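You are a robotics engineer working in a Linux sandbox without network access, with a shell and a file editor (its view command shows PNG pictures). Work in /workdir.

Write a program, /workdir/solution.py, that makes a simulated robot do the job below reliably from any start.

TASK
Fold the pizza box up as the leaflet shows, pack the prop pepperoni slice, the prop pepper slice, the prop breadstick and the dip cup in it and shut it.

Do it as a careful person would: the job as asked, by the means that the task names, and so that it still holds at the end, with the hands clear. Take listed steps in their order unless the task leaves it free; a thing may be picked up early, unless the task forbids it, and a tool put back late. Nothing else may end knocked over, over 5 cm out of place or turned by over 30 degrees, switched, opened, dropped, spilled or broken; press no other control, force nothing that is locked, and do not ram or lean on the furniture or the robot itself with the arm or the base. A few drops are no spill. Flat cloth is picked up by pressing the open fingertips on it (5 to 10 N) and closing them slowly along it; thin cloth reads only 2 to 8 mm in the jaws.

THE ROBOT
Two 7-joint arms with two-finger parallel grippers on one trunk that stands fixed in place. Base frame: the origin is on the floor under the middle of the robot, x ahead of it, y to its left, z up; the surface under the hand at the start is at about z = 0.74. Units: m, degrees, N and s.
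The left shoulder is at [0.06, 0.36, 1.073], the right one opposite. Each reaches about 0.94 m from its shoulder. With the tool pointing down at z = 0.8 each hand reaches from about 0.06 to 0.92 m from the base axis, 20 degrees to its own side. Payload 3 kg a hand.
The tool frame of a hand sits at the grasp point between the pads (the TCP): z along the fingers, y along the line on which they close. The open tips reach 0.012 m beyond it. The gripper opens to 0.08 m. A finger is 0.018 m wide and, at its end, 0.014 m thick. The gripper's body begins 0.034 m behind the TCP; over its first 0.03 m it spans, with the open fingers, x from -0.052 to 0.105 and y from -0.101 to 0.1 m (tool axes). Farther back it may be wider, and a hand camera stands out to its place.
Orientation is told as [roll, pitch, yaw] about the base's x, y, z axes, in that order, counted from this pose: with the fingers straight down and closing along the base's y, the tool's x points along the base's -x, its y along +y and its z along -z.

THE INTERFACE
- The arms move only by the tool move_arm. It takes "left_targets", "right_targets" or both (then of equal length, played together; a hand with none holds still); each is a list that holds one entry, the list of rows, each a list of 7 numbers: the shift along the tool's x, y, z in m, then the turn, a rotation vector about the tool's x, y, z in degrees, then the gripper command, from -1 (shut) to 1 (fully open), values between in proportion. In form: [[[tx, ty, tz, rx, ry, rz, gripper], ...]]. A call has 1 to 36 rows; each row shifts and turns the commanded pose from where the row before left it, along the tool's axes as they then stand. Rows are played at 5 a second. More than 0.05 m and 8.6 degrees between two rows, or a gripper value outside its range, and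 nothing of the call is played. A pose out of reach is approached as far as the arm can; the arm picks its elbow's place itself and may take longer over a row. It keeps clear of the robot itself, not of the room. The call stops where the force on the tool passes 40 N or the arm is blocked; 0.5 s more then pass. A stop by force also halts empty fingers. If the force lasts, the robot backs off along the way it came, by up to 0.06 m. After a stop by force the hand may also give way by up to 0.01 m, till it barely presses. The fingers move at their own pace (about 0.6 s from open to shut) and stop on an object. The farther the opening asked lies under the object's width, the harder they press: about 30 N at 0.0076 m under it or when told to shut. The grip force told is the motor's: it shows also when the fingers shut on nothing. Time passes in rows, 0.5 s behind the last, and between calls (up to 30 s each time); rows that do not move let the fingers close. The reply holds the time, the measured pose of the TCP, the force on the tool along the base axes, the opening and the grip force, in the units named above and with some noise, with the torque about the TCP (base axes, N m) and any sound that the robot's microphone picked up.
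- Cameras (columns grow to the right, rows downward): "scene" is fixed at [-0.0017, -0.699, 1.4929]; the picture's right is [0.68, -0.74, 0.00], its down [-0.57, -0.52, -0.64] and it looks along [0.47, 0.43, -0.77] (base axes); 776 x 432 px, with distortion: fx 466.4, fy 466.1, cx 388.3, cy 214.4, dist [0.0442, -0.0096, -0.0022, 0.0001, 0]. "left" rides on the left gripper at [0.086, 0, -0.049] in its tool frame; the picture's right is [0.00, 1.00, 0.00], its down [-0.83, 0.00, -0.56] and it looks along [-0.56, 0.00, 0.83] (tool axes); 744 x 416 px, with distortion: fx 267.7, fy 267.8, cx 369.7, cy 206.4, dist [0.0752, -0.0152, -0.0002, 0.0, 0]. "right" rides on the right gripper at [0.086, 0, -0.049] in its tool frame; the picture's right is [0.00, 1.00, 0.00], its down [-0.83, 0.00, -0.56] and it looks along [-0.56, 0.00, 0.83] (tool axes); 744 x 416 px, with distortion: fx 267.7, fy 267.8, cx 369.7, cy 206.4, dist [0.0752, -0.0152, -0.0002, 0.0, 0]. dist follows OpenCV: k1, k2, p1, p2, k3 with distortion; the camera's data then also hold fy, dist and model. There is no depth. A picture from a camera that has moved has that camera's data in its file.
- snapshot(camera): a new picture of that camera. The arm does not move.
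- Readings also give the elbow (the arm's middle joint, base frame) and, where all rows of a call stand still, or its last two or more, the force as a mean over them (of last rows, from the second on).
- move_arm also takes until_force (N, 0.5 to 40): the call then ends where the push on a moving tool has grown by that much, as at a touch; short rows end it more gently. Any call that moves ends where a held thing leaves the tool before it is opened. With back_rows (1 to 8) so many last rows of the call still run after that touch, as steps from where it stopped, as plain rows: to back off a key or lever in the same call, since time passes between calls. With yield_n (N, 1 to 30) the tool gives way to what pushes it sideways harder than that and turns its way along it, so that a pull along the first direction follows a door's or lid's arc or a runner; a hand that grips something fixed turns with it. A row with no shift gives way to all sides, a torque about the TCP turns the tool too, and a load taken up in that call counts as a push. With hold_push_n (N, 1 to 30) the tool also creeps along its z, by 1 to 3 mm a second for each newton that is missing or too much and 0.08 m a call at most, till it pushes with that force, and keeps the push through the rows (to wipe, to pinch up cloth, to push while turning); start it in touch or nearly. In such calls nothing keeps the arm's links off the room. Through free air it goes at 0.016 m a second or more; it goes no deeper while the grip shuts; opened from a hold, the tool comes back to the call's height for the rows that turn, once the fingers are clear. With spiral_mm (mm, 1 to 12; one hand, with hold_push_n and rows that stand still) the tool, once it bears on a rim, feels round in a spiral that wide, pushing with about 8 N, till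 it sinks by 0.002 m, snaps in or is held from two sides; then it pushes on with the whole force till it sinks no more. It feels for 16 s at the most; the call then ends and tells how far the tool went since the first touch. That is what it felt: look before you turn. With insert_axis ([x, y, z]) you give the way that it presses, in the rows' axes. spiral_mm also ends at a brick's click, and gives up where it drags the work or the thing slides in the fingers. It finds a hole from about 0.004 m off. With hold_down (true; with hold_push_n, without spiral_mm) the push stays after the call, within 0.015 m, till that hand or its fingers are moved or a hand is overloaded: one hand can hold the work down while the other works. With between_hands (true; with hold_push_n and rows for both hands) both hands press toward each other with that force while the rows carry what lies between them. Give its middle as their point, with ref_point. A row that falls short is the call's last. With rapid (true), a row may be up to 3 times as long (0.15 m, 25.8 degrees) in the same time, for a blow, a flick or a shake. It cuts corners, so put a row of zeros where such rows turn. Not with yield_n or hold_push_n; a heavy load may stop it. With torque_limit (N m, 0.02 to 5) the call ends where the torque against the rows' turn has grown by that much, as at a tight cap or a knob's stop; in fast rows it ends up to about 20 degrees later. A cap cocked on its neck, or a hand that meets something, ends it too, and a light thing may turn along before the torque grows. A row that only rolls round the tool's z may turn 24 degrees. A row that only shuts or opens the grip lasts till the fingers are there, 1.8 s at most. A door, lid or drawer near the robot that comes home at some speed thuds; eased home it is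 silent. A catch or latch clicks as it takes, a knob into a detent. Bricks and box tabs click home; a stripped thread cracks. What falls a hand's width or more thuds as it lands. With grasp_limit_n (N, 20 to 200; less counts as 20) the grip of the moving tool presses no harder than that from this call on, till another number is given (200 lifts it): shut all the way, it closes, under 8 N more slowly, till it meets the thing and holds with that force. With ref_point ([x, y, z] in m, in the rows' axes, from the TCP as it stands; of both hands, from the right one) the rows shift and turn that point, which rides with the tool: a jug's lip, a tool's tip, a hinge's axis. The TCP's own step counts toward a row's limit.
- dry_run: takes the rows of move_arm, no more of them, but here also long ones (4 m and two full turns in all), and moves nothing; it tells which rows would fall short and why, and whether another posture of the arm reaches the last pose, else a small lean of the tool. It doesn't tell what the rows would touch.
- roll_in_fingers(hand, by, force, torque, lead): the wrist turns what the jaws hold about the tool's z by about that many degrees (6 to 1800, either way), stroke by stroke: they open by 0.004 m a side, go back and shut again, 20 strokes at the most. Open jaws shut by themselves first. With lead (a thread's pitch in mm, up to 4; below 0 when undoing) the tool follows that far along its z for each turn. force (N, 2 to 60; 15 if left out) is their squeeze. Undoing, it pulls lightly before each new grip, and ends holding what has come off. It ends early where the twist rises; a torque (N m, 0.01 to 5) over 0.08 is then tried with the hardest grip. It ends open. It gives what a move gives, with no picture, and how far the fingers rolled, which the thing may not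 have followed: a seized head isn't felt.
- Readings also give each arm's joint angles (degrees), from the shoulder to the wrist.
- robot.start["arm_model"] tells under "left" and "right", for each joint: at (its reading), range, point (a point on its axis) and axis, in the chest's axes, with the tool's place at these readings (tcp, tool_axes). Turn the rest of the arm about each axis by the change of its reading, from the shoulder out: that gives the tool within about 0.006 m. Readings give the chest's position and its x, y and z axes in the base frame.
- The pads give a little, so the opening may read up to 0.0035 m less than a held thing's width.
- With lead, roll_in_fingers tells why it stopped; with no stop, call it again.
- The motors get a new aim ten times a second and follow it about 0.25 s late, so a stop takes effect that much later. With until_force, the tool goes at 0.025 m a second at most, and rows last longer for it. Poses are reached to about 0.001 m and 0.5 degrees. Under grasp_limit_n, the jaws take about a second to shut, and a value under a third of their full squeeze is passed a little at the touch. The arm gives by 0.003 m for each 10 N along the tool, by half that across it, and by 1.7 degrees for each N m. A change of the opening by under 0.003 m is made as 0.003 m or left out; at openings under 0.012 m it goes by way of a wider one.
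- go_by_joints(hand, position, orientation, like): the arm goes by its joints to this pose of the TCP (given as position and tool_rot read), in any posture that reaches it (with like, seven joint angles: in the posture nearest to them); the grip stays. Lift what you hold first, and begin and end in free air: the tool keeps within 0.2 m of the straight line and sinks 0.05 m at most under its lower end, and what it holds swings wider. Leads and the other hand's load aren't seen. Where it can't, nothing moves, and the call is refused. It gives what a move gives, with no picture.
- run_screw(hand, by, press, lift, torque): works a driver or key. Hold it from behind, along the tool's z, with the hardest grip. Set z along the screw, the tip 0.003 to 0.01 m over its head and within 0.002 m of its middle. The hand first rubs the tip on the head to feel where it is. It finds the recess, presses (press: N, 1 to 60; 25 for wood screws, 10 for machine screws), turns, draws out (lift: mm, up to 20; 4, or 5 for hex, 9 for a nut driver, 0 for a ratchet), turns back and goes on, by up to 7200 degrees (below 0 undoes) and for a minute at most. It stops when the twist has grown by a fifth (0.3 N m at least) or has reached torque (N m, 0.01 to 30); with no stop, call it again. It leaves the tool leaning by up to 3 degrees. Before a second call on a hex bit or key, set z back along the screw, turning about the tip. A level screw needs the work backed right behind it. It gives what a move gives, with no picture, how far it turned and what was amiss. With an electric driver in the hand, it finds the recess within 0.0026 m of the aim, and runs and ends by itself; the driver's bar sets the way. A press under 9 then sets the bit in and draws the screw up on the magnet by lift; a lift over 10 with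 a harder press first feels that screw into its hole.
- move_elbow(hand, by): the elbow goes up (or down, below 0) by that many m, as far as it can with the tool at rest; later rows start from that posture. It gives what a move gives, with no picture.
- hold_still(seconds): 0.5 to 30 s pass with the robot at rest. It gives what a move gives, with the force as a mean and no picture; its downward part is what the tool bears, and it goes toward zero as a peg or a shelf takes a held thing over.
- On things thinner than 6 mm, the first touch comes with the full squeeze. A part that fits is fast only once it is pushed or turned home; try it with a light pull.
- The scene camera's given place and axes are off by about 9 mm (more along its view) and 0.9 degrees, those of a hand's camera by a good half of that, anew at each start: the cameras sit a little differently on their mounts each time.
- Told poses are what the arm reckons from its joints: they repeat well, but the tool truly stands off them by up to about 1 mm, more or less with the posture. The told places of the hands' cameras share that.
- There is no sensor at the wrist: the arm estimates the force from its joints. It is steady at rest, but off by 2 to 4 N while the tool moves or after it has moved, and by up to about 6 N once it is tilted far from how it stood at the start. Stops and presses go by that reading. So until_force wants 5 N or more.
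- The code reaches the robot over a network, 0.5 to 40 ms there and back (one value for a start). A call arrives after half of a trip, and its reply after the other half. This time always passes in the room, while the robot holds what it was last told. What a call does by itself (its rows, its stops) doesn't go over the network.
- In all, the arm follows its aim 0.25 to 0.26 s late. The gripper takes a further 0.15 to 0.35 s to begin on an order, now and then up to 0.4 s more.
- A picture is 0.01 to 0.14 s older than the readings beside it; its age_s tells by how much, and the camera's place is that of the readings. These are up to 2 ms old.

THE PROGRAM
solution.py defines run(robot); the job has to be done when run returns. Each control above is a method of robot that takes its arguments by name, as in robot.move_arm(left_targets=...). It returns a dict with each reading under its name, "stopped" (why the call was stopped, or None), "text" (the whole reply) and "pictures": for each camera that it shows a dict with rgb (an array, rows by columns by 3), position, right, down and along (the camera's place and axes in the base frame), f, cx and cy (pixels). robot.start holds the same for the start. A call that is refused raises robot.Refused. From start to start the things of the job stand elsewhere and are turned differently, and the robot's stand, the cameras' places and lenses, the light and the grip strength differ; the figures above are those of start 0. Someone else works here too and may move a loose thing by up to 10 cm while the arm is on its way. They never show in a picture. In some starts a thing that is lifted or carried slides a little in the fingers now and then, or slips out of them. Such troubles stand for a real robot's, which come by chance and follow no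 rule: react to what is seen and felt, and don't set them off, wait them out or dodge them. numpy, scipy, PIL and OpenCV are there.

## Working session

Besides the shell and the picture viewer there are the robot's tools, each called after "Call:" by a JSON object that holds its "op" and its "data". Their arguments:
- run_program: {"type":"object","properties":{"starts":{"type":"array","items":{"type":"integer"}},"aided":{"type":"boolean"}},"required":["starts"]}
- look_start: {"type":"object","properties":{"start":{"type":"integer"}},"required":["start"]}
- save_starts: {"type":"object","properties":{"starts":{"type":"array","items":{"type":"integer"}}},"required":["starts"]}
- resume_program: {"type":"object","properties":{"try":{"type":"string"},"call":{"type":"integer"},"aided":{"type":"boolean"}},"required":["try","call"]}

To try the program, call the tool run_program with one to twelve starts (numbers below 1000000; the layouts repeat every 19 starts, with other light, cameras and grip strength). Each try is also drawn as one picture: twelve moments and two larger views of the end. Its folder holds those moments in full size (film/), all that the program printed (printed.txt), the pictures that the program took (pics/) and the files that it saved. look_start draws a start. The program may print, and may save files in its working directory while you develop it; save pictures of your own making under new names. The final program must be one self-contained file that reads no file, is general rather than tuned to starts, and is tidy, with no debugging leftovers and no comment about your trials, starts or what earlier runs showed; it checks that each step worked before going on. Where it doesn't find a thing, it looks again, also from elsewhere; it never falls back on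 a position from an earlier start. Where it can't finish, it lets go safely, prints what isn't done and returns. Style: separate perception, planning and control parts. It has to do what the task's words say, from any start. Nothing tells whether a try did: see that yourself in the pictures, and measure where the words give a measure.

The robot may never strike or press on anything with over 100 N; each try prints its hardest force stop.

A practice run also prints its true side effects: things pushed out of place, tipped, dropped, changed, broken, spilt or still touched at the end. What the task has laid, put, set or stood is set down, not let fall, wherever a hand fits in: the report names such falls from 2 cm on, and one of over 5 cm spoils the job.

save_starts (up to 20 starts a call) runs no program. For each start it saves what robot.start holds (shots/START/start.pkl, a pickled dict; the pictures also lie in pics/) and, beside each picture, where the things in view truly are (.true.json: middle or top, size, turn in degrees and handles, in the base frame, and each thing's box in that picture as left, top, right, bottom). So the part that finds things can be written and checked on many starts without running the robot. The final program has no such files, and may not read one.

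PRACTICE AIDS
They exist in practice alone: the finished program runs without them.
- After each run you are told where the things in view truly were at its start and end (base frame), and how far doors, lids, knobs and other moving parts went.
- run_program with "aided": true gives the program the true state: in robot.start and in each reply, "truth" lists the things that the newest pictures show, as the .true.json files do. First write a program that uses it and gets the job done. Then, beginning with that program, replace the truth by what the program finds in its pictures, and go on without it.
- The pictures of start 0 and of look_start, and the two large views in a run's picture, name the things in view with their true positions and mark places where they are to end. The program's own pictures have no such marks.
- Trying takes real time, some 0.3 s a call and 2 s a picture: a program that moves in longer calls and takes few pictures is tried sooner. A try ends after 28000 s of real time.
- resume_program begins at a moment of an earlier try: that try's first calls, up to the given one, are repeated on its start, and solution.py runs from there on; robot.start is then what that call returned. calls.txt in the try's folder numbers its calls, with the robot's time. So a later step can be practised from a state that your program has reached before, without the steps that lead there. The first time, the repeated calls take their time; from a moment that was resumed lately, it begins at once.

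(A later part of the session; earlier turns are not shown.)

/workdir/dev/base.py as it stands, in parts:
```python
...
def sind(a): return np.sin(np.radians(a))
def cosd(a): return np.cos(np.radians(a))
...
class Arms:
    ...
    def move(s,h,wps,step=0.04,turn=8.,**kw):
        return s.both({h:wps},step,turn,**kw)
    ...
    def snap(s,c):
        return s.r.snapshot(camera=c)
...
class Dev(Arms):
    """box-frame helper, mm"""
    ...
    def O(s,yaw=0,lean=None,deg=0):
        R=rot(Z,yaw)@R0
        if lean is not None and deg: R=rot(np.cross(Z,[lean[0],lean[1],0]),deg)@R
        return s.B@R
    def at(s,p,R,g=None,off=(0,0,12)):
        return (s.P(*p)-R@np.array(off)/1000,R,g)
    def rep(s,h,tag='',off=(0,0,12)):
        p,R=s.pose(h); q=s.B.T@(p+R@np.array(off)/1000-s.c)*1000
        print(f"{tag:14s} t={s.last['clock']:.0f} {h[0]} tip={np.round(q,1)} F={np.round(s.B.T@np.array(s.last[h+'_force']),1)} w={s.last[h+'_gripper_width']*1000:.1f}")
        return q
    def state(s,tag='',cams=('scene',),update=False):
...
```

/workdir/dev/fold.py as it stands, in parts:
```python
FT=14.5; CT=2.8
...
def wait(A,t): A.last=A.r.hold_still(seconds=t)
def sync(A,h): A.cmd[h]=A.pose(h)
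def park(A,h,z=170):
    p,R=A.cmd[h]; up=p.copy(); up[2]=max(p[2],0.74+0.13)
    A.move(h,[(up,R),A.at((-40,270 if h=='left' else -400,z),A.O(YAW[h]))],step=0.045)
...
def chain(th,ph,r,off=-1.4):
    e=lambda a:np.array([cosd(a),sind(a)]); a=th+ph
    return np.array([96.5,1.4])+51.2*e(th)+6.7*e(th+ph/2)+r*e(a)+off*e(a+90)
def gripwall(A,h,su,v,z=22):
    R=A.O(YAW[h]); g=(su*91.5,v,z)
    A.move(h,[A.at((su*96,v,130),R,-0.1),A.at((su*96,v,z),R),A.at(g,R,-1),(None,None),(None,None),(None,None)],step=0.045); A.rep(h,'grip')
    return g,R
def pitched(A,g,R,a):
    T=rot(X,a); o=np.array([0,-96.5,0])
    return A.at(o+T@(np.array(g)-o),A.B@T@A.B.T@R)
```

View /workdir/v/a.png

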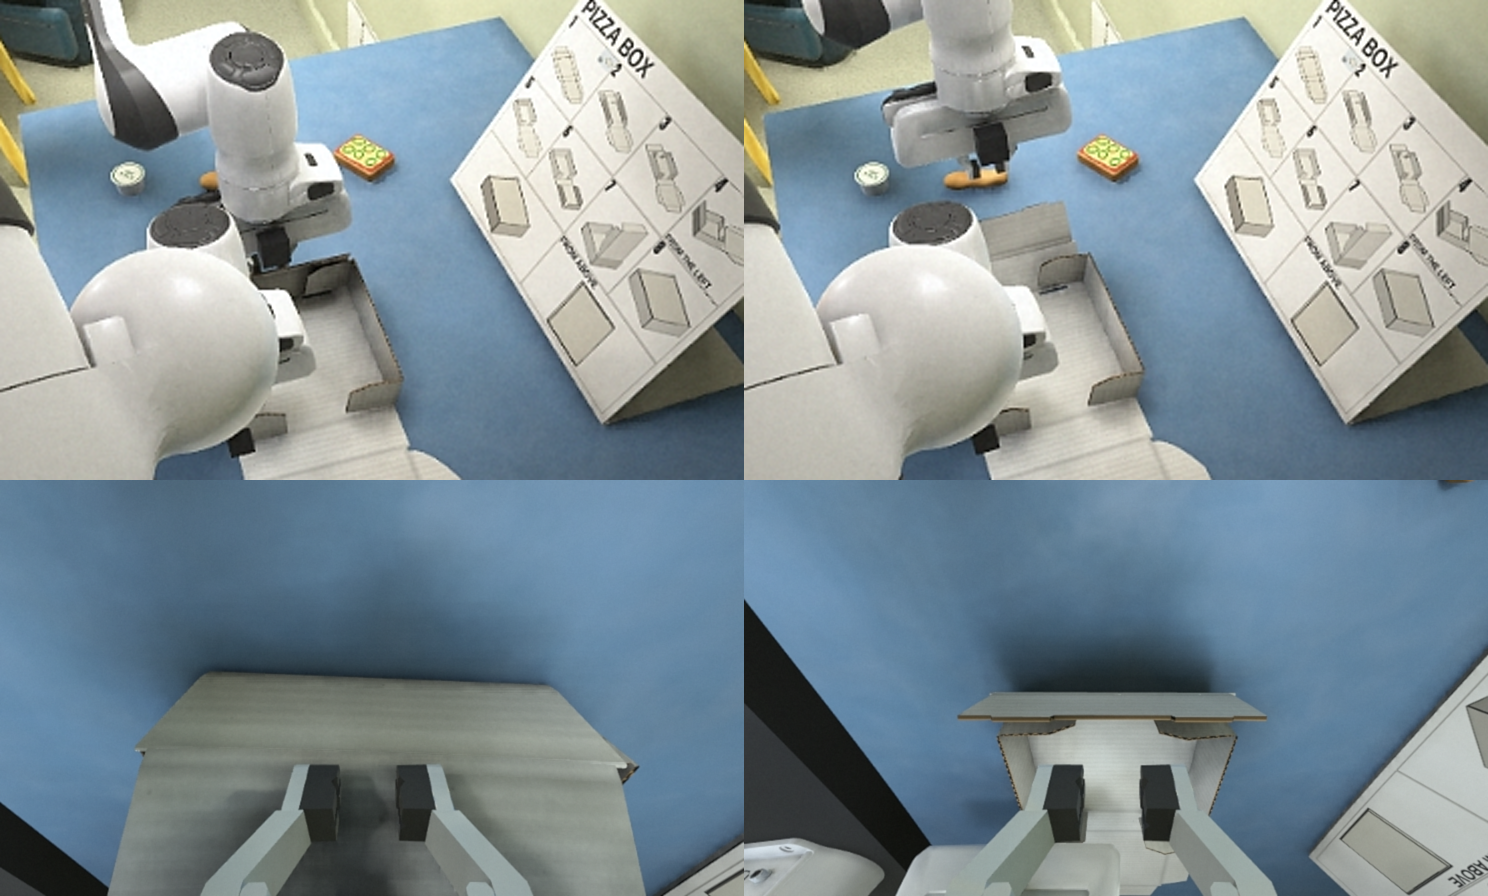

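```bash
cd /workdir
cat > dev/e3.py <<'E'
def run(robot):
    A=Dev(robot); A.state(); h='left'; U=0
    A.move(h,[A.at((U,240,150),A.O(0),-1)],step=0.045)
    g,Rg=gripwall(A,'right',-1,-58)
    A.move('right',[pitched(A,g,Rg,a) for a in (3,6,9,11)])
    def E(v,z,ln,w=0): return A.at((U,v,z),A.O(0,(0,1),ln),w/40-1,off=(0,-w/2-FT,12))
    def Q(v,z,ln,w): return A.at((U,v,z),A.O(0,(0,1),ln),w/40-1,off=(0,w/2,12))
    A.move(h,[E(235,100,25),E(222,26,25),E(187,26,25)]); A.state('under',update=False)
    A.move('right',[pitched(A,g,Rg,a) for a in (9,7,5,3,1.5,0)]); A.state('lowered',update=False)
    w=[]
    for th in (20,30,40,50):
        p=chain(th,16,47); w.append(E(p[0]-15*sind(25),p[1]-15*cosd(25),25))
    for th,ln in ((60,28),(70,33),(80,39),(87,45)): w.append(E(*chain(th,12,32),ln))
    A.move(h,w,step=0.01); A.state('up',update=False); A.rep(h)
    A.move(h,[E(*chain(87,12,32),45,w) for w in (15,30,45,45,45)]); A.state('open',update=False)
    for q in ((120,46,45,45),(110,45,45,45),(99.5,45,45,45),(99,44,30,42),(99,42,15,38),(99,40,0,35),(99,30,0,30),(99,22,0,22)):
        A.move(h,[Q(*q)],step=0.006,turn=5); A.state(f'{q}',update=False); A.rep(h)
    A.move(h,[Q(98.5,22,0,w) for w in (18,14,10)]+[A.at((U,93.2,22),A.O(0),-1),(None,None),(None,None),(None,None)]); A.state('shut',update=False); A.rep(h)
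    wait(A,5)
    A.move(h,[A.at((U,93.2,22),A.O(0),-0.2),(None,None),(None,None),A.at((U,93.2,130),A.O(0))]); A.state('rest',update=False); A.snap('scene')
    A.move('right',[(None,None,-0.2),(None,None),(None,None),A.at((g[0],g[1],130),Rg)]); A.state('free'); wait(A,0.5)
E
cat dev/base.py dev/fold.py dev/e3.py > solution.py
```

```text
(no output)
```

Call:
{"op": "resume_program", "data": {"try": "044_start4", "call": 93, "aided": true}}

```text
start 4: the program ran to its end; ended at 262 s after 53 calls; force stops 0; side effects: none; picture: runs/046_start4/film.png
truly, at the start (base frame, m): pizza box middle [0.577, -0.093, 0.741], turned 178.0 degrees; prop pepperoni slice middle [0.571, 0.389, 0.751], turned 32.0 degrees; pizza box inside top [0.577, -0.095, 0.743], turned 178.0 degrees; prop pepper slice middle [0.692, 0.187, 0.751], turned -151.0 degrees; prop breadstick middle [0.502, 0.203, 0.751], turned -101.0 degrees; dip cup middle [0.365, 0.243, 0.753], turned 131.0 degrees; pizza box right side middle [0.46, -0.09, 0.741], turned to 0.0 degrees (shut 90.0, open 0.0); pizza box right back ear middle [0.457, -0.211, 0.741], turned to 0.0 degrees (shut 90.0, open 0.0); pizza box back wall middle [0.574, -0.215, 0.741], turned to -0.0 degrees (shut 90.0, open 0.0); pizza box right front ear middle [0.463, 0.033, 0.741], turned to -0.0 degrees (shut 90.0, open 0.0); pizza box front wall middle [0.58, 0.029, 0.741], turned to -0.0 degrees (shut 90.0, open 0.0); pizza box right lid wing middle [0.463, -0.333, 0.741], turned to 0.0 degrees (shut 90.0, open 0.0); pizza box left side middle [0.694, -0.096, 0.741], turned to 0.0 degrees (shut 90.0, open 0.0); pizza box lid middle [0.57, -0.332, 0.741], turned to 0.0 degrees (shut 90.0, open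 0.0); pizza box left back ear middle [0.691, -0.218, 0.741], turned to 0.0 degrees (shut 90.0, open 0.0); pizza box wall top middle [0.581, 0.058, 0.741], turned to -0.0 degrees (shut 90.0, open 0.0)
truly, at the end (base frame, m): pizza box middle [0.498, -0.109, 0.742], turned -179.0 degrees; pizza box inside top [0.498, -0.111, 0.743], turned -179.0 degrees; prop pepper slice middle [0.692, 0.187, 0.751], turned -151.0 degrees; prop breadstick middle [0.502, 0.19, 0.751], turned -100.0 degrees; dip cup middle [0.365, 0.243, 0.753], turned 131.0 degrees; pizza box inner wall middle [0.497, -0.004, 0.801], turned to 44.6 degrees (shut 90.0, open 0.0); pizza box wall top middle [0.497, 0.018, 0.785], turned to 53.9 degrees (shut 90.0, open 0.0); pizza box right back ear middle [0.434, -0.204, 0.769], turned to 87.7 degrees (shut 90.0, open 0.0); pizza box front wall middle [0.497, 0.004, 0.762], turned to 51.8 degrees (shut 90.0, open 0.0); pizza box left front ear middle [0.561, -0.014, 0.769], turned to 88.4 degrees (shut 90.0, open 0.0); pizza box right side middle [0.405, -0.11, 0.767], turned to 86.7 degrees (shut 90.0, open 0.0); pizza box right front ear middle [0.433, -0.015, 0.769], turned to 87.9 degrees (shut 90.0, open 0.0); pizza box left side middle [0.591, -0.108, 0.767], turned to 85.6 degrees (shut 90.0, open 0.0); pizza box back wall middle [0.499, -0.231, 0.742], turned to -0.0 degrees (shut 90.0, open 0.0); pizza box left back ear middle [0.564, -0.202, 0.769], turned to 89.4 degrees (shut 90.0, open 0.0); pizza box right lid wing middle [0.393, -0.353, 0.742], turned to 0.2 degrees (shut 90.0, open 0.0)
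truly, parts that move: pizza box right side turns from 90 (shut) to 0 (open) degrees: 0 at the start, 0 to 90.4 on the way, 86.7 at the end; pizza box right back ear turns from 90 (shut) to 0 (open) degrees: 0 at the start, 0 to 88 on the way, 87.7 at the end; pizza box back wall turns from 90 (shut) to 0 (open) degrees: -0 at the start, -0.1 to 9.3 on the way, -0 at the end; pizza box right front ear turns from 90 (shut) to 0 (open) degrees: -0 at the start, -0 to 108.5 on the way, 87.9 at the end; pizza box front wall turns from 90 (shut) to 0 (open) degrees: -0 at the start, -0 to 91.2 on the way, 51.8 at the end; pizza box right lid wing turns from 90 (shut) to 0 (open) degrees: 0 at the start, 0 to 0.2 on the way, 0.2 at the end; pizza box left side turns from 90 (shut) to 0 (open) degrees: 0 at the start, 0 to 90.5 on the way, 85.6 at the end; pizza box lid turns from 90 (shut) to 0 (open) degrees: 0 at the start, 0 to 0 on the way, 0 at the end
=[-92.  -59.2  21.9] F=[-0.7 -0.7  0.7] w=2.6
   [under] Back=9 FarBE=89 FarFE=88 NearBE=88 NearFE=88 NearS=90 | moved -0.1 -5.8 -0.1 tilt 11
   [lowered] Front=13 Inner=6 FarBE=89 FarFE=88 NearBE=88 NearFE=88 NearS=90 Top=8 | moved 0.1 -0.8 -0.4
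   [up] Front=86 Inner=6 FarBE=89 FarFE=89 FarS=81 NearBE=88 NearFE=89 NearS=90 Top=7 | moved 0.3 -0.1 -0.3
               t=237 l tip=[  0.2 105.6  81.9] F=[-2.8  0.3  1.5] w=0.0
   [open] Front=88 Inner=4 FarBE=89 FarFE=89 FarS=81 NearBE=88 NearFE=90 NearS=90 Top=4 | moved 0.1 0.0 -0.2
   [(120, 46, 45, 45)] Front=91 Inner=12 FarBE=89 FarFE=92 FarS=81 NearBE=88 NearFE=94 NearS=90 Top=14 | moved 0.5 -1.6 -0.6
               t=239 l tip=[  1.  104.7  62.5] F=[0.4 3.1 2.3] w=44.5
   [(110, 45, 45, 45)] Front=91 Inner=12 FarBE=89 FarFE=94 FarS=81 NearBE=88 NearFE=101 NearS=90 Top=25 | moved 1.1 -2.8 -1.1 tilt 1
               t=240 l tip=[ 1.5 95.9 61.1] F=[0.2 5.5 1.6] w=44.2
   [(99.5, 45, 45, 45)] Front=91 Inner=11 FarBE=89 FarFE=96 FarS=81 NearBE=88 NearFE=108 NearS=90 Top=35 | moved 1.6 -3.3 -1.4
               t=242 l tip=[ 0.7 85.1 61.9] F=[-1.7  6.3  2. ] w=44.3
   [(99, 44, 30, 42)] Front=91 Inner=13 FarBE=89 FarFE=99 FarS=82 NearBE=88 NearFE=107 NearS=90 Top=56 | moved 1.0 -2.3 -1.1
               t=243 l tip=[ 0.  81.2 56.4] F=[-0.6  4.5  5.4] w=41.3
   [(99, 42, 15, 38)] Front=91 Inner=13 FarBE=89 FarFE=98 FarS=88 NearBE=88 NearFE=98 NearS=90 Top=79 | moved 1.1 -1.3 -1.0
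               t=244 l tip=[-0.5 80.1 49.4] F=[-1.6  0.9  5.3] w=38.2
   [(99, 40, 0, 35)] Front=91 Inner=16 FarBE=89 FarFE=94 FarS=90 NearBE=88 NearFE=93 NearS=90 Top=96 | moved 1.0 -0.8 -0.9
               t=245 l tip=[-0.6 80.1 43.1] F=[-3.9  1.7  9.2] w=35.2
   [(99, 30, 0, 30)] Front=91 Inner=35 FarBE=89 FarFE=93 FarS=90 NearBE=88 NearFE=92 NearS=90 Top=98 | moved 0.6 -0.2 -0.6
               t=246 l tip=[ 0.5 81.3 33.4] F=[-2.7 -1.2  9.7] w=30.4
   [(99, 22, 0, 22)] Front=90 Inner=59 FarBE=89 FarFE=92 FarS=90 NearBE=88 NearFE=91 NearS=90 Top=98 | moved 0.1 -0.3 -0.4
               t=248 l tip=[ 0.6 86.  25.8] F=[-0.2 -1.3  8.8] w=20.8
   [shut] Front=89 Inner=73 FarBE=89 FarFE=90 FarS=89 NearBE=88 NearFE=90 NearS=90 Top=89 | moved -0.1 1.0 -0.0
               t=250 l tip=[-0.3 89.5 26.3] F=[-2.6 -4.3  9.2] w=17.3
   [rest] Front=52 Inner=45 FarBE=89 FarFE=88 FarS=86 NearBE=88 NearFE=88 NearS=90 Top=54 | moved -0.2 0.6 0.1
   [free] Front=52 Inner=45 FarBE=89 FarFE=88 FarS=86 NearBE=88 NearFE=88 NearS=87 Top=54 | moved -0.2 0.6 0.1
```

```bash
cd /workdir && tail -22 runs/046_start4/calls.txt | tr '\n' ';'; ls runs/046_start4/pics | tail -22 | tr '\n' ' '; cat > dev/show.py <<'E'
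import sys,cv2,numpy as np
run=sys.argv[1]; ims=[]
import glob
d=glob.glob(f'/workdir/runs/{run}_*')[0]
for n in sys.argv[2:]:
    f=glob.glob(f'{d}/pics/{int(n):03d}_*.png')[0]; x=cv2.imread(f)
    if 'scene' in f: x=cv2.resize(x[90:325,200:620],(744,416),interpolation=cv2.INTER_CUBIC)
    cv2.putText(x,n,(5,20),0,0.7,(0,0,255),2); ims.append(x)
if len(ims)%2 and len(ims)>1: ims.append(ims[0]*0)
cv2.imwrite('/workdir/v/a.png',np.vstack([np.hstack(ims[i:i+2]) for i in range(0,len(ims),2)]))
E
```

```text
125 244.2 s snapshot;126 245.4 s move_arm;127 245.4 s snapshot;128 245.5 s snapshot;129 246.5 s move_arm;130 246.6 s snapshot;131 246.6 s snapshot;132 248.1 s move_arm;133 248.1 s snapshot;134 248.2 s snapshot;135 250.2 s move_arm;136 250.2 s snapshot;137 250.3 s snapshot;138 255.8 s hold_still;139 258.6 s move_arm;140 258.6 s snapshot;141 258.7 s snapshot;142 258.8 s snapshot;143 260.9 s move_arm;144 260.9 s snapshot;145 261.0 s snapshot;146 262.0 s hold_still;157_scene.json 157_scene.png 158_left.json 158_left.png 160_scene.json 160_scene.png 161_left.json 161_left.png 163_scene.json 163_scene.png 164_left.json 164_left.png 167_scene.json 167_scene.png 168_left.json 168_left.png 169_scene.json 169_scene.png 171_scene.json 171_scene.png 172_left.json 172_left.png 
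```

```bash
cd /workdir && python3 dev/show.py 046 163 164 171 172
```

```text
(no output)
```

View /workdir/v/a.png

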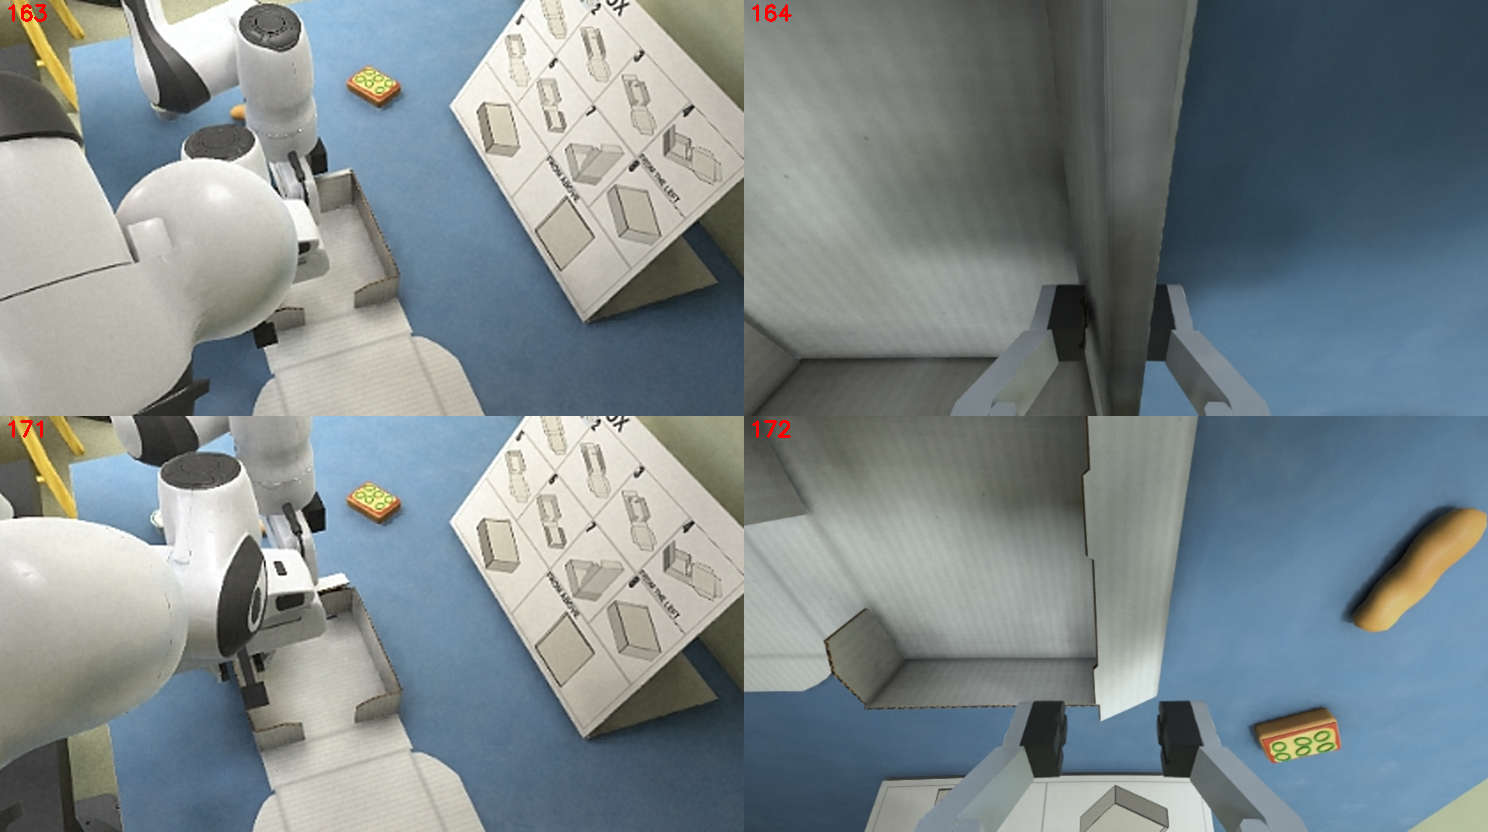

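```bash
cd /workdir && cat > dev/e4.py <<'E'
def run(robot):
    A=Dev(robot); A.state(); h='left'; U=0; A.grip['right']=-1
    def Q(v,z,ln,w): return A.at((U,v,z),A.O(0,(0,1),ln),w/40-1,off=(0,w/2,12))
    def rep(t):
        A.state(t,update=False); A.rep(h,f"ff={A.last['left_finger_force']}")
    for q in ((99,22,0,30),(99,14,0,27),(99,13,0,23),(99,15,0,23),(98.5,15,0,19),(98.5,15,0,15)):
        A.move(h,[Q(*q),(None,None),(None,None)],step=0.006,turn=5); rep(f'{q}')
    A.move(h,[A.at((U,92,15),A.O(0),-1),(None,None),(None,None),(None,None)]); rep('shut')
    wait(A,2); rep('shut')
    A.move(h,[A.at((U,93,18),A.O(0),-1),(None,None),(None,None),(None,None)]); rep('up')
    A.move(h,[A.at((U,93.2,18),A.O(0),-0.2),(None,None),(None,None),A.at((U,93.2,130),A.O(0))]); A.state('rest',update=False); A.snap('scene')
    wait(A,0.5)
E
cat dev/base.py dev/fold.py dev/e4.py > solution.py
```

```text
(no output)
```

Call:
{"op": "resume_program", "data": {"try": "046_start4", "call": 129, "aided": true}}

```text
start 4: the program ran to its end; ended at 263 s after 34 calls; force stops 0; side effects: pizza right side is still touched; picture: runs/047_start4/film.png
truly, at the start (base frame, m): pizza box middle [0.577, -0.093, 0.741], turned 178.0 degrees; prop pepperoni slice middle [0.571, 0.389, 0.751], turned 32.0 degrees; pizza box inside top [0.577, -0.095, 0.743], turned 178.0 degrees; prop pepper slice middle [0.692, 0.187, 0.751], turned -151.0 degrees; prop breadstick middle [0.502, 0.203, 0.751], turned -101.0 degrees; dip cup middle [0.365, 0.243, 0.753], turned 131.0 degrees; pizza box right side middle [0.46, -0.09, 0.741], turned to 0.0 degrees (shut 90.0, open 0.0); pizza box right back ear middle [0.457, -0.211, 0.741], turned to 0.0 degrees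 (shut 90.0, open 0.0); pizza box back wall middle [0.574, -0.215, 0.741], turned to -0.0 degrees (shut 90.0, open 0.0); pizza box right front ear middle [0.463, 0.033, 0.741], turned to -0.0 degrees (shut 90.0, open 0.0); pizza box front wall middle [0.58, 0.029, 0.741], turned to -0.0 degrees (shut 90.0, open 0.0); pizza box right lid wing middle [0.463, -0.333, 0.741], turned to 0.0 degrees (shut 90.0, open 0.0); pizza box left side middle [0.694, -0.096, 0.741], turned to 0.0 degrees (shut 90.0, open 0.0); pizza box lid middle [0.57, -0.332, 0.741], turned to 0.0 degrees (shut 90.0, open 0.0); pizza box left back ear middle [0.691, -0.218, 0.741], turned to 0.0 degrees (shut 90.0, open 0.0); pizza box wall top middle [0.581, 0.058, 0.741], turned to -0.0 degrees (shut 90.0, open 0.0)
truly, at the end (base frame, m): pizza box middle [0.498, -0.109, 0.742], turned -179.0 degrees; pizza box inside top [0.498, -0.111, 0.743], turned -179.0 degrees; prop pepper slice middle [0.692, 0.187, 0.751], turned -151.0 degrees; prop breadstick middle [0.502, 0.19, 0.751], turned -100.0 degrees; dip cup middle [0.365, 0.243, 0.753], turned 131.0 degrees; pizza box right back ear middle [0.436, -0.204, 0.767], turned to 87.7 degrees (shut 90.0, open 0.0); pizza box right side middle [0.406, -0.11, 0.767], turned to 89.9 degrees (shut 90.0, open 0.0); pizza box wall top middle [0.497, -0.015, 0.794], turned to 69.7 degrees (shut 90.0, open 0.0); pizza box inner wall middle [0.497, -0.019, 0.77], turned to 108.5 degrees (shut 90.0, open 0.0); pizza box front wall middle [0.497, -0.012, 0.767], turned to 89.8 degrees (shut 90.0, open 0.0); pizza box back wall middle [0.499, -0.231, 0.742], turned to -0.3 degrees (shut 90.0, open 0.0); pizza box left back ear middle [0.562, -0.202, 0.768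], turned to 89.3 degrees (shut 90.0, open 0.0); pizza box left side middle [0.59, -0.108, 0.767], turned to 88.4 degrees (shut 90.0, open 0.0); pizza box right lid wing middle [0.393, -0.353, 0.742], turned to 0.2 degrees (shut 90.0, open 0.0); pizza box lid middle [0.5, -0.348, 0.742], turned to 0.2 degrees (shut 90.0, open 0.0); pizza box left lid wing middle [0.607, -0.351, 0.742], turned to 0.1 degrees (shut 90.0, open 0.0)
truly, parts that move: pizza box right side turns from 90 (shut) to 0 (open) degrees: 0 at the start, 0 to 90.4 on the way, 89.9 at the end; pizza box right back ear turns from 90 (shut) to 0 (open) degrees: 0 at the start, 0 to 88 on the way, 87.7 at the end; pizza box back wall turns from 90 (shut) to 0 (open) degrees: -0 at the start, -0.3 to 9.3 on the way, -0.3 at the end; pizza box right front ear turns from 90 (shut) to 0 (open) degrees: -0 at the start, -0 to 108.5 on the way, 89.6 at the end; pizza box front wall turns from 90 (shut) to 0 (open) degrees: -0 at the start, -0 to 91.2 on the way, 89.8 at the end; pizza box right lid wing turns from 90 (shut) to 0 (open) degrees: 0 at the start, 0 to 0.2 on the way, 0.2 at the end; pizza box left side turns from 90 (shut) to 0 (open) degrees: 0 at the start, 0 to 90.5 on the way, 88.4 at the end; pizza box lid turns from 90 (shut) to 0 (open) degrees: 0 at the start, 0 to 0.2 on the way, 0.2 at the end
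   [] Front=91 Inner=35 FarBE=89 FarFE=93 FarS=90 NearBE=88 NearFE=92 NearS=90 Top=98
   [(99, 22, 0, 30)] Front=90 Inner=52 FarBE=89 FarFE=92 FarS=90 NearBE=88 NearFE=91 NearS=90 Top=98 | moved -0.7 0.7 0.6
ff=1.2         t=248 l tip=[-1.  84.5 20.4] F=[ 0.  -2.6  4.7] w=30.4
   [(99, 14, 0, 27)] Front=90 Inner=59 FarBE=89 FarFE=91 FarS=90 NearBE=88 NearFE=90 NearS=90 Top=98 | moved -1.0 1.2 0.8
ff=1.5         t=249 l tip=[-0.5 85.8 13.1] F=[-1.1 -3.5  4.3] w=27.7
   [(99, 13, 0, 23)] Front=90 Inner=62 FarBE=89 FarFE=90 FarS=90 NearBE=88 NearFE=90 NearS=90 Top=97 | moved -1.2 2.3 1.0
ff=9.6         t=251 l tip=[-1.  87.  12.7] F=[-2.6 -6.   8.1] w=25.0
   [(99, 15, 0, 23)] Front=89 Inner=62 FarBE=89 FarFE=90 FarS=90 NearBE=88 NearFE=90 NearS=90 Top=97 | moved -1.2 2.4 1.0
ff=9.8         t=252 l tip=[-1.1 87.4 12.8] F=[-2.1 -5.9  3.9] w=24.8
   [(98.5, 15, 0, 19)] Front=89 Inner=72 FarBE=89 FarFE=90 FarS=89 NearBE=88 NearFE=90 NearS=90 Top=90 | moved -0.8 2.2 0.9
ff=18.6        t=253 l tip=[-0.6 88.6 13.5] F=[-3.7 -3.7  4.5] w=22.1
   [(98.5, 15, 0, 15)] Front=89 Inner=85 FarBE=89 FarFE=90 FarS=89 NearBE=88 NearFE=90 NearS=90 Top=82 | moved -0.9 2.4 1.0
ff=20.7        t=254 l tip=[-0.7 90.1 14.1] F=[-2.5 -4.4  2.6] w=18.7
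   [shut] Front=90 Inner=108 FarBE=89 FarFE=90 FarS=88 NearBE=88 NearFE=90 NearS=90 Top=72 | moved -0.7 0.8 0.7
ff=44.3        t=256 l tip=[-0.  93.2 14.6] F=[-3.1  0.9  8. ] w=9.0
   [shut] Front=90 Inner=108 FarBE=89 FarFE=90 FarS=88 NearBE=88 NearFE=90 NearS=90 Top=72 | moved -0.6 0.8 0.7
ff=43.7        t=258 l tip=[-0.  93.2 14.6] F=[-2.9  0.7  7.6] w=9.0
   [up] Front=90 Inner=108 FarBE=89 FarFE=90 FarS=88 NearBE=88 NearFE=90 NearS=90 Top=72 | moved -1.1 2.0 0.9
ff=44.1        t=260 l tip=[-1.1 94.5 14.6] F=[-1.7 -2.7  0.2] w=9.0
   [rest] Front=90 Inner=109 FarBE=89 FarFE=90 FarS=88 NearBE=88 NearFE=90 NearS=90 Top=70 | moved -0.9 0.9 0.8
```

```bash
cd /workdir && ls runs/047_start4/pics | tail -12 | tr '\n' ' '; grep -rn -i "click\|sound" runs/047_start4/*.txt | head; ls runs/047_start4; tail -12 runs/047_start4/calls.txt | tr '\n' ';'
```

```text
185_left.json 185_left.png 187_scene.json 187_scene.png 188_left.json 188_left.png 190_scene.json 190_scene.png 191_left.json 191_left.png 192_scene.json 192_scene.png calls.txt
film
film.png
pics
printed.txt
solution.py
152 255.9 s snapshot;153 258.4 s hold_still;154 258.5 s snapshot;155 258.5 s snapshot;156 259.9 s move_arm;157 259.9 s snapshot;158 259.9 s snapshot;159 262.1 s move_arm;160 262.1 s snapshot;161 262.2 s snapshot;162 262.2 s snapshot;163 263.3 s hold_still;
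```

```bash
cd /workdir && python3 dev/show.py 047 188 191
```

```text
(no output)
```

View /workdir/v/a.png

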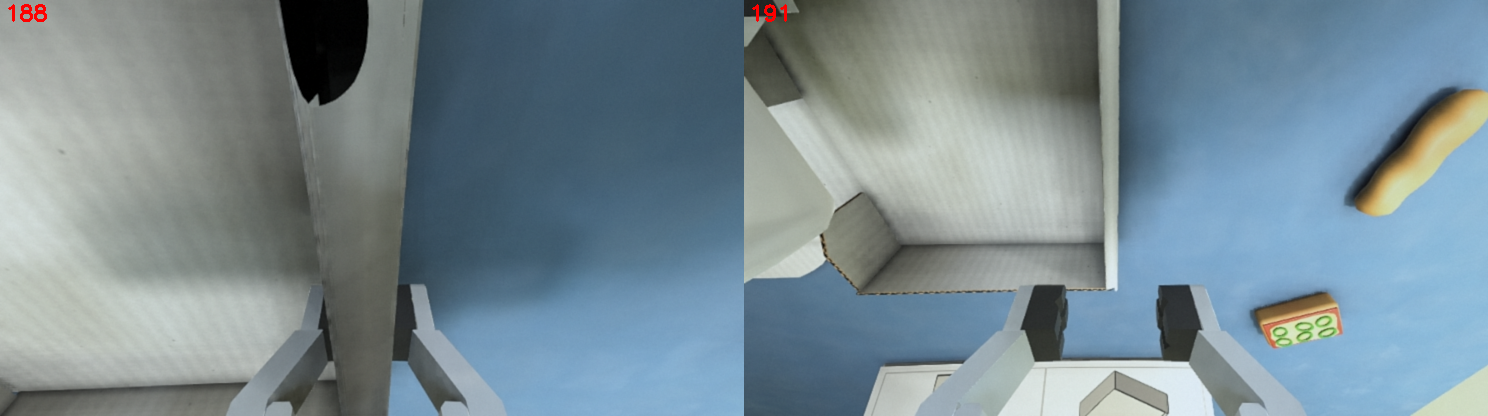

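```bash
cd /workdir && cat > dev/e5.py <<'E'
def run(robot):
    A=Dev(robot); A.state(); h='left'; U=0; A.grip['right']=-1
    def rep(t):
        A.state(t,update=False); A.rep(h,f"ff={A.last['left_finger_force']}")
    R=A.O(0)
    A.move(h,[A.at((U,90,80),R,-1),(None,None),(None,None),A.at((U,90,62),R)]); sync(A,h)
    for z in (58,55,52,49,46):
        A.move(h,[A.at((U,90,z),R),(None,None)],step=0.0015); rep(f'{z}')
    print(A.last['text'])
    A.move(h,[A.at((U,90,80),R)]); rep('rest')
    print({k:v for k,v in A.th['pizza box inner wall'].items()})
    wait(A,0.5)
E
cat dev/base.py dev/fold.py dev/e5.py > solution.py
```

```text
(no output)
```

Call:
{"op": "resume_program", "data": {"try": "047_start4", "call": 163, "aided": true}}

```text
start 4: the program ran to its end; ended at 274 s after 22 calls; force stops 0; side effects: pizza right side is still touched; picture: runs/048_start4/film.png
truly, at the start (base frame, m): pizza box middle [0.577, -0.093, 0.741], turned 178.0 degrees; prop pepperoni slice middle [0.571, 0.389, 0.751], turned 32.0 degrees; pizza box inside top [0.577, -0.095, 0.743], turned 178.0 degrees; prop pepper slice middle [0.692, 0.187, 0.751], turned -151.0 degrees; prop breadstick middle [0.502, 0.203, 0.751], turned -101.0 degrees; dip cup middle [0.365, 0.243, 0.753], turned 131.0 degrees; pizza box right side middle [0.46, -0.09, 0.741], turned to 0.0 degrees (shut 90.0, open 0.0); pizza box right back ear middle [0.457, -0.211, 0.741], turned to 0.0 degrees (shut 90.0, open 0.0); pizza box back wall middle [0.574, -0.215, 0.741], turned to -0.0 degrees (shut 90.0, open 0.0); pizza box right front ear middle [0.463, 0.033, 0.741], turned to -0.0 degrees (shut 90.0, open 0.0); pizza box front wall middle [0.58, 0.029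, 0.741], turned to -0.0 degrees (shut 90.0, open 0.0); pizza box right lid wing middle [0.463, -0.333, 0.741], turned to 0.0 degrees (shut 90.0, open 0.0); pizza box left side middle [0.694, -0.096, 0.741], turned to 0.0 degrees (shut 90.0, open 0.0); pizza box lid middle [0.57, -0.332, 0.741], turned to 0.0 degrees (shut 90.0, open 0.0); pizza box left back ear middle [0.691, -0.218, 0.741], turned to 0.0 degrees (shut 90.0, open 0.0); pizza box wall top middle [0.581, 0.058, 0.741], turned to -0.0 degrees (shut 90.0, open 0.0)
truly, at the end (base frame, m): pizza box middle [0.498, -0.109, 0.742], turned -179.0 degrees; pizza box inside top [0.498, -0.11, 0.743], turned -179.0 degrees; prop pepper slice middle [0.692, 0.187, 0.751], turned -151.0 degrees; prop breadstick middle [0.502, 0.19, 0.751], turned -100.0 degrees; dip cup middle [0.365, 0.243, 0.753], turned 131.0 degrees; pizza box wall top middle [0.497, -0.015, 0.794], turned to 70.0 degrees (shut 90.0, open 0.0); pizza box right back ear middle [0.436, -0.204, 0.767], turned to 87.7 degrees (shut 90.0, open 0.0); pizza box right side middle [0.406, -0.109, 0.767], turned to 89.9 degrees (shut 90.0, open 0.0); pizza box inner wall middle [0.497, -0.019, 0.77], turned to 107.6 degrees (shut 90.0, open 0.0); pizza box front wall middle [0.497, -0.012, 0.767], turned to 89.7 degrees (shut 90.0, open 0.0); pizza box back wall middle [0.499, -0.231, 0.742], turned to -0.2 degrees (shut 90.0, open 0.0); pizza box left side middle [0.59, -0.108, 0.767], turned to 88.3 degrees (shut 90.0, open 0.0); pizza box left back ear middle [0.562, -0.202, 0.768], turned to 89.3 degrees (shut 90.0, open 0.0); pizza box right lid wing middle [0.393, -0.352, 0.742], turned to 0.2 degrees (shut 90.0, open 0.0); pizza box lid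 middle [0.5, -0.348, 0.742], turned to 0.1 degrees (shut 90.0, open 0.0); pizza box left lid wing middle [0.607, -0.35, 0.742], turned to 0.1 degrees (shut 90.0, open 0.0)
truly, parts that move: pizza box right side turns from 90 (shut) to 0 (open) degrees: 0 at the start, 0 to 90.4 on the way, 89.9 at the end; pizza box right back ear turns from 90 (shut) to 0 (open) degrees: 0 at the start, 0 to 87.7 on the way, 87.7 at the end; pizza box back wall turns from 90 (shut) to 0 (open) degrees: -0 at the start, -0.3 to 0.1 on the way, -0.2 at the end; pizza box right front ear turns from 90 (shut) to 0 (open) degrees: -0 at the start, -0 to 92.4 on the way, 89.6 at the end; pizza box front wall turns from 90 (shut) to 0 (open) degrees: -0 at the start, -0 to 90.6 on the way, 89.7 at the end; pizza box right lid wing turns from 90 (shut) to 0 (open) degrees: 0 at the start, 0 to 0.2 on the way, 0.2 at the end; pizza box left side turns from 90 (shut) to 0 (open) degrees: 0 at the start, 0 to 90.5 on the way, 88.3 at the end; pizza box lid turns from 90 (shut) to 0 (open) degrees: 0 at the start, 0 to 0.1 on the way, 0.1 at the end
   [] Front=90 Inner=108 FarBE=89 FarFE=90 FarS=88 NearBE=88 NearFE=90 NearS=90 Top=70
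   [58] Front=90 Inner=108 FarBE=89 FarFE=90 FarS=88 NearBE=88 NearFE=90 NearS=90 Top=70 | moved -0.1 0.1 0.0
ff=33.7        t=266 l tip=[ 0.2 89.9 58.2] F=[-1.6 -0.7  2.3] w=0.0
   [55] Front=90 Inner=108 FarBE=89 FarFE=90 FarS=88 NearBE=88 NearFE=90 NearS=90 Top=70 | moved -0.0 -0.1 -0.0
ff=34.2        t=268 l tip=[ 0.2 89.9 56.8] F=[-3.1 -1.3  7.2] w=0.0
   [52] Front=90 Inner=108 FarBE=89 FarFE=90 FarS=88 NearBE=88 NearFE=90 NearS=90 Top=70 | moved 0.2 -0.2 -0.1
ff=33.9        t=269 l tip=[ 0.3 89.9 56.5] F=[-5.5 -1.  14.3] w=0.0
   [49] Front=90 Inner=108 FarBE=89 FarFE=90 FarS=88 NearBE=88 NearFE=90 NearS=90 Top=70 | moved 0.2 -0.2 -0.1
ff=33.9        t=270 l tip=[ 0.4 89.8 56.5] F=[-6.9  0.4 19.9] w=0.0
   [46] Front=90 Inner=108 FarBE=89 FarFE=90 FarS=88 NearBE=88 NearFE=90 NearS=90 Top=70 | moved 0.2 -0.2 -0.1
ff=33.8        t=271 l tip=[ 0.4 89.6 56.4] F=[-8.9  2.  26.3] w=0.0
clock: 271.2
left_position: [0.4974, -0.0194, 0.8084]
left_tool_rot: [-0.1, 0.0, 0.7]
left_force: [-8.9, 1.9, 26.3]
left_torque: [0.24, -0.18, 0.01]
left_gripper_width: 0.0
left_finger_force: 33.8
left_joint angles: [-0.5, 39.2, 40.8, 117.8, -41.8, 38.3, 69.0]
left_elbow: [0.309, 0.3081, 1.2781]
right_position: [0.4064, -0.169, 0.7742]
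right_tool_rot: [-0.1, 0.0, 90.5]
right_force: [1.0, -1.9, -1.2]
right_torque: [0.07, -0.31, -0.24]
right_gripper_width: 0.0026
right_finger_force: 44.0
right_joint angles: [-44.9, 41.0, 59.3, 147.2, -77.5, 35.3, -8.9]
right_elbow: [0.2801, -0.4791, 1.284]
left joints allow a turn about the tool's z of: [290.0, -100.0]
chest position: [-0.0006, 0.0001, 1.0731]
chest axes: [[1.0, 0.0, 0.0005], [0.0, 1.0, -0.0001], [-0.0005, 0.0001, 1.0]]
   [rest] Front=90 Inner=108 FarBE=89 FarFE=90 FarS=88 NearBE=88 NearFE=90 NearS=90 Top=70 | moved -0.1 0.5 -0.0
ff=34.2        t=273 l tip=[-0.3 90.4 80. ] F=[-0.1  0.5  0.8] w=0.0
{'name': 'pizza box inner wall', 'centre': [0.497, -0.019, 0.77], 'handles': [[0.497, -0.02, 0.753]], 'moves': 'turns', 'axis': [1.0, 0.01, 0.0], 'pivot': [0.497, -0.018, 0.795], 'now': 107.7, 'shut_open': [90.0, 0.0]}
```

```bash
cd /workdir && cat > dev/e6.py <<'E'
def run(robot):
    A=Dev(robot); A.state(); h='right'; A.grip['right']=-1
    park(A,'left')
    A.move('right',[(None,None,-0.2),(None,None),(None,None),A.at((-91,-58,130),A.O(90))]); A.state('free')
    for u in (45,-45):
        A.move(h,[A.at((u,115,130),A.O(90),1),A.at((u,115,20),A.O(90))]); A.snap('right')
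        A.move(h,[A.at((u,115,130),A.O(90),1)])
    wait(A,0.5)
E
cat dev/base.py dev/fold.py dev/e6.py > solution.py; ls runs/003_start4/pics runs/002_start0/pics | tr '\n' ' '; ls v
```

```text
runs/002_start0/pics: 000_left.json 000_left.png 000_right.json 000_right.png 000_scene.json 000_scene.png 002_right.json 002_right.png 004_right.json 004_right.png 007_right.json 007_right.png 009_right.json 009_right.png 011_right.json 011_right.png  runs/003_start4/pics: 000_left.json 000_left.png 000_right.json 000_right.png 000_scene.json 000_scene.png 003_right.json 003_right.png 006_right.json 006_right.png 008_right.json 008_right.png 010_right.json 010_right.png 013_right.json 013_right.png 015_right.json 015_right.png 017_right.json 017_right.png 019_right.json 019_right.png 022_right.json 022_right.png 024_right.json 024_right.png a.png
l0.png
l1.png
m0.png
m1.png
m2.png
```

Call:
{"op": "resume_program", "data": {"try": "047_start4", "call": 163, "aided": true}}

```text
start 4: the program ran to its end; ended at 277 s after 13 calls; force stops 0; side effects: none; picture: runs/049_start4/film.png
truly, at the start (base frame, m): pizza box middle [0.577, -0.093, 0.741], turned 178.0 degrees; prop pepperoni slice middle [0.571, 0.389, 0.751], turned 32.0 degrees; pizza box inside top [0.577, -0.095, 0.743], turned 178.0 degrees; prop pepper slice middle [0.692, 0.187, 0.751], turned -151.0 degrees; prop breadstick middle [0.502, 0.203, 0.751], turned -101.0 degrees; dip cup middle [0.365, 0.243, 0.753], turned 131.0 degrees; pizza box right side middle [0.46, -0.09, 0.741], turned to 0.0 degrees (shut 90.0, open 0.0); pizza box right back ear middle [0.457, -0.211, 0.741], turned to 0.0 degrees (shut 90.0, open 0.0); pizza box back wall middle [0.574, -0.215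, 0.741], turned to -0.0 degrees (shut 90.0, open 0.0); pizza box right front ear middle [0.463, 0.033, 0.741], turned to -0.0 degrees (shut 90.0, open 0.0); pizza box front wall middle [0.58, 0.029, 0.741], turned to -0.0 degrees (shut 90.0, open 0.0); pizza box right lid wing middle [0.463, -0.333, 0.741], turned to 0.0 degrees (shut 90.0, open 0.0); pizza box left side middle [0.694, -0.096, 0.741], turned to 0.0 degrees (shut 90.0, open 0.0); pizza box lid middle [0.57, -0.332, 0.741], turned to 0.0 degrees (shut 90.0, open 0.0); pizza box left back ear middle [0.691, -0.218, 0.741], turned to 0.0 degrees (shut 90.0, open 0.0); pizza box wall top middle [0.581, 0.058, 0.741], turned to -0.0 degrees (shut 90.0, open 0.0)
truly, at the end (base frame, m): pizza box middle [0.498, -0.109, 0.742], turned -179.0 degrees; prop pepperoni slice middle [0.571, 0.389, 0.751], turned 32.0 degrees; pizza box inside top [0.498, -0.111, 0.743], turned -179.0 degrees; prop pepper slice middle [0.692, 0.187, 0.751], turned -151.0 degrees; prop breadstick middle [0.502, 0.19, 0.751], turned -100.0 degrees; dip cup middle [0.365, 0.243, 0.753], turned 131.0 degrees; pizza box wall top middle [0.497, -0.015, 0.794], turned to 69.7 degrees (shut 90.0, open 0.0); pizza box inner wall middle [0.497, -0.02, 0.77], turned to 108.2 degrees (shut 90.0, open 0.0); pizza box front wall middle [0.497, -0.012, 0.767], turned to 89.8 degrees (shut 90.0, open 0.0); pizza box right side middle [0.406, -0.11, 0.767], turned to 90.0 degrees (shut 90.0, open 0.0); pizza box left side middle [0.59, -0.108, 0.767], turned to 88.3 degrees (shut 90.0, open 0.0); pizza box right back ear middle [0.436, -0.204, 0.767], turned to 87.7 degrees (shut 90.0, open 0.0); pizza box left back ear middle [0.562, -0.202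, 0.768], turned to 89.3 degrees (shut 90.0, open 0.0); pizza box back wall middle [0.499, -0.231, 0.742], turned to -0.3 degrees (shut 90.0, open 0.0); pizza box lid middle [0.5, -0.348, 0.741], turned to 0.2 degrees (shut 90.0, open 0.0); pizza box right lid wing middle [0.393, -0.353, 0.742], turned to 0.2 degrees (shut 90.0, open 0.0)
truly, parts that move: pizza box right side turns from 90 (shut) to 0 (open) degrees: 0 at the start, 0 to 90 on the way, 90 at the end; pizza box right back ear turns from 90 (shut) to 0 (open) degrees: 0 at the start, 0 to 87.7 on the way, 87.7 at the end; pizza box back wall turns from 90 (shut) to 0 (open) degrees: -0 at the start, -0.3 to -0 on the way, -0.3 at the end; pizza box right front ear turns from 90 (shut) to 0 (open) degrees: -0 at the start, -0 to 89.6 on the way, 89.6 at the end; pizza box front wall turns from 90 (shut) to 0 (open) degrees: -0 at the start, -0 to 89.8 on the way, 89.8 at the end; pizza box right lid wing turns from 90 (shut) to 0 (open) degrees: 0 at the start, 0 to 0.2 on the way, 0.2 at the end; pizza box left side turns from 90 (shut) to 0 (open) degrees: 0 at the start, 0 to 88.4 on the way, 88.3 at the end; pizza box lid turns from 90 (shut) to 0 (open) degrees: 0 at the start, 0 to 0.2 on the way, 0.2 at the end
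   [] Front=90 Inner=108 FarBE=89 FarS=88 NearBE=88 NearS=90 Top=70
   [free] Front=90 Inner=108 FarBE=89 FarS=88 NearBE=88 NearS=90 Top=70 | moved -0.0 0.1 0.0
```

```bash
cd /workdir && ls runs/049_start4/pics | tail -6; python3 -c "
import cv2,glob,numpy as np
fs=sorted(glob.glob('runs/049_start4/pics/*right.png'))[-2:]
ims=[cv2.resize(cv2.imread(f)[40:300,100:640],None,fx=2.5,fy=2.5,interpolation=cv2.INTER_CUBIC) for f in fs]
cv2.imwrite('v/a.png',np.vstack(ims))"
```

```text
203_left.json
203_left.png
205_right.json
205_right.png
208_right.json
208_right.png
```

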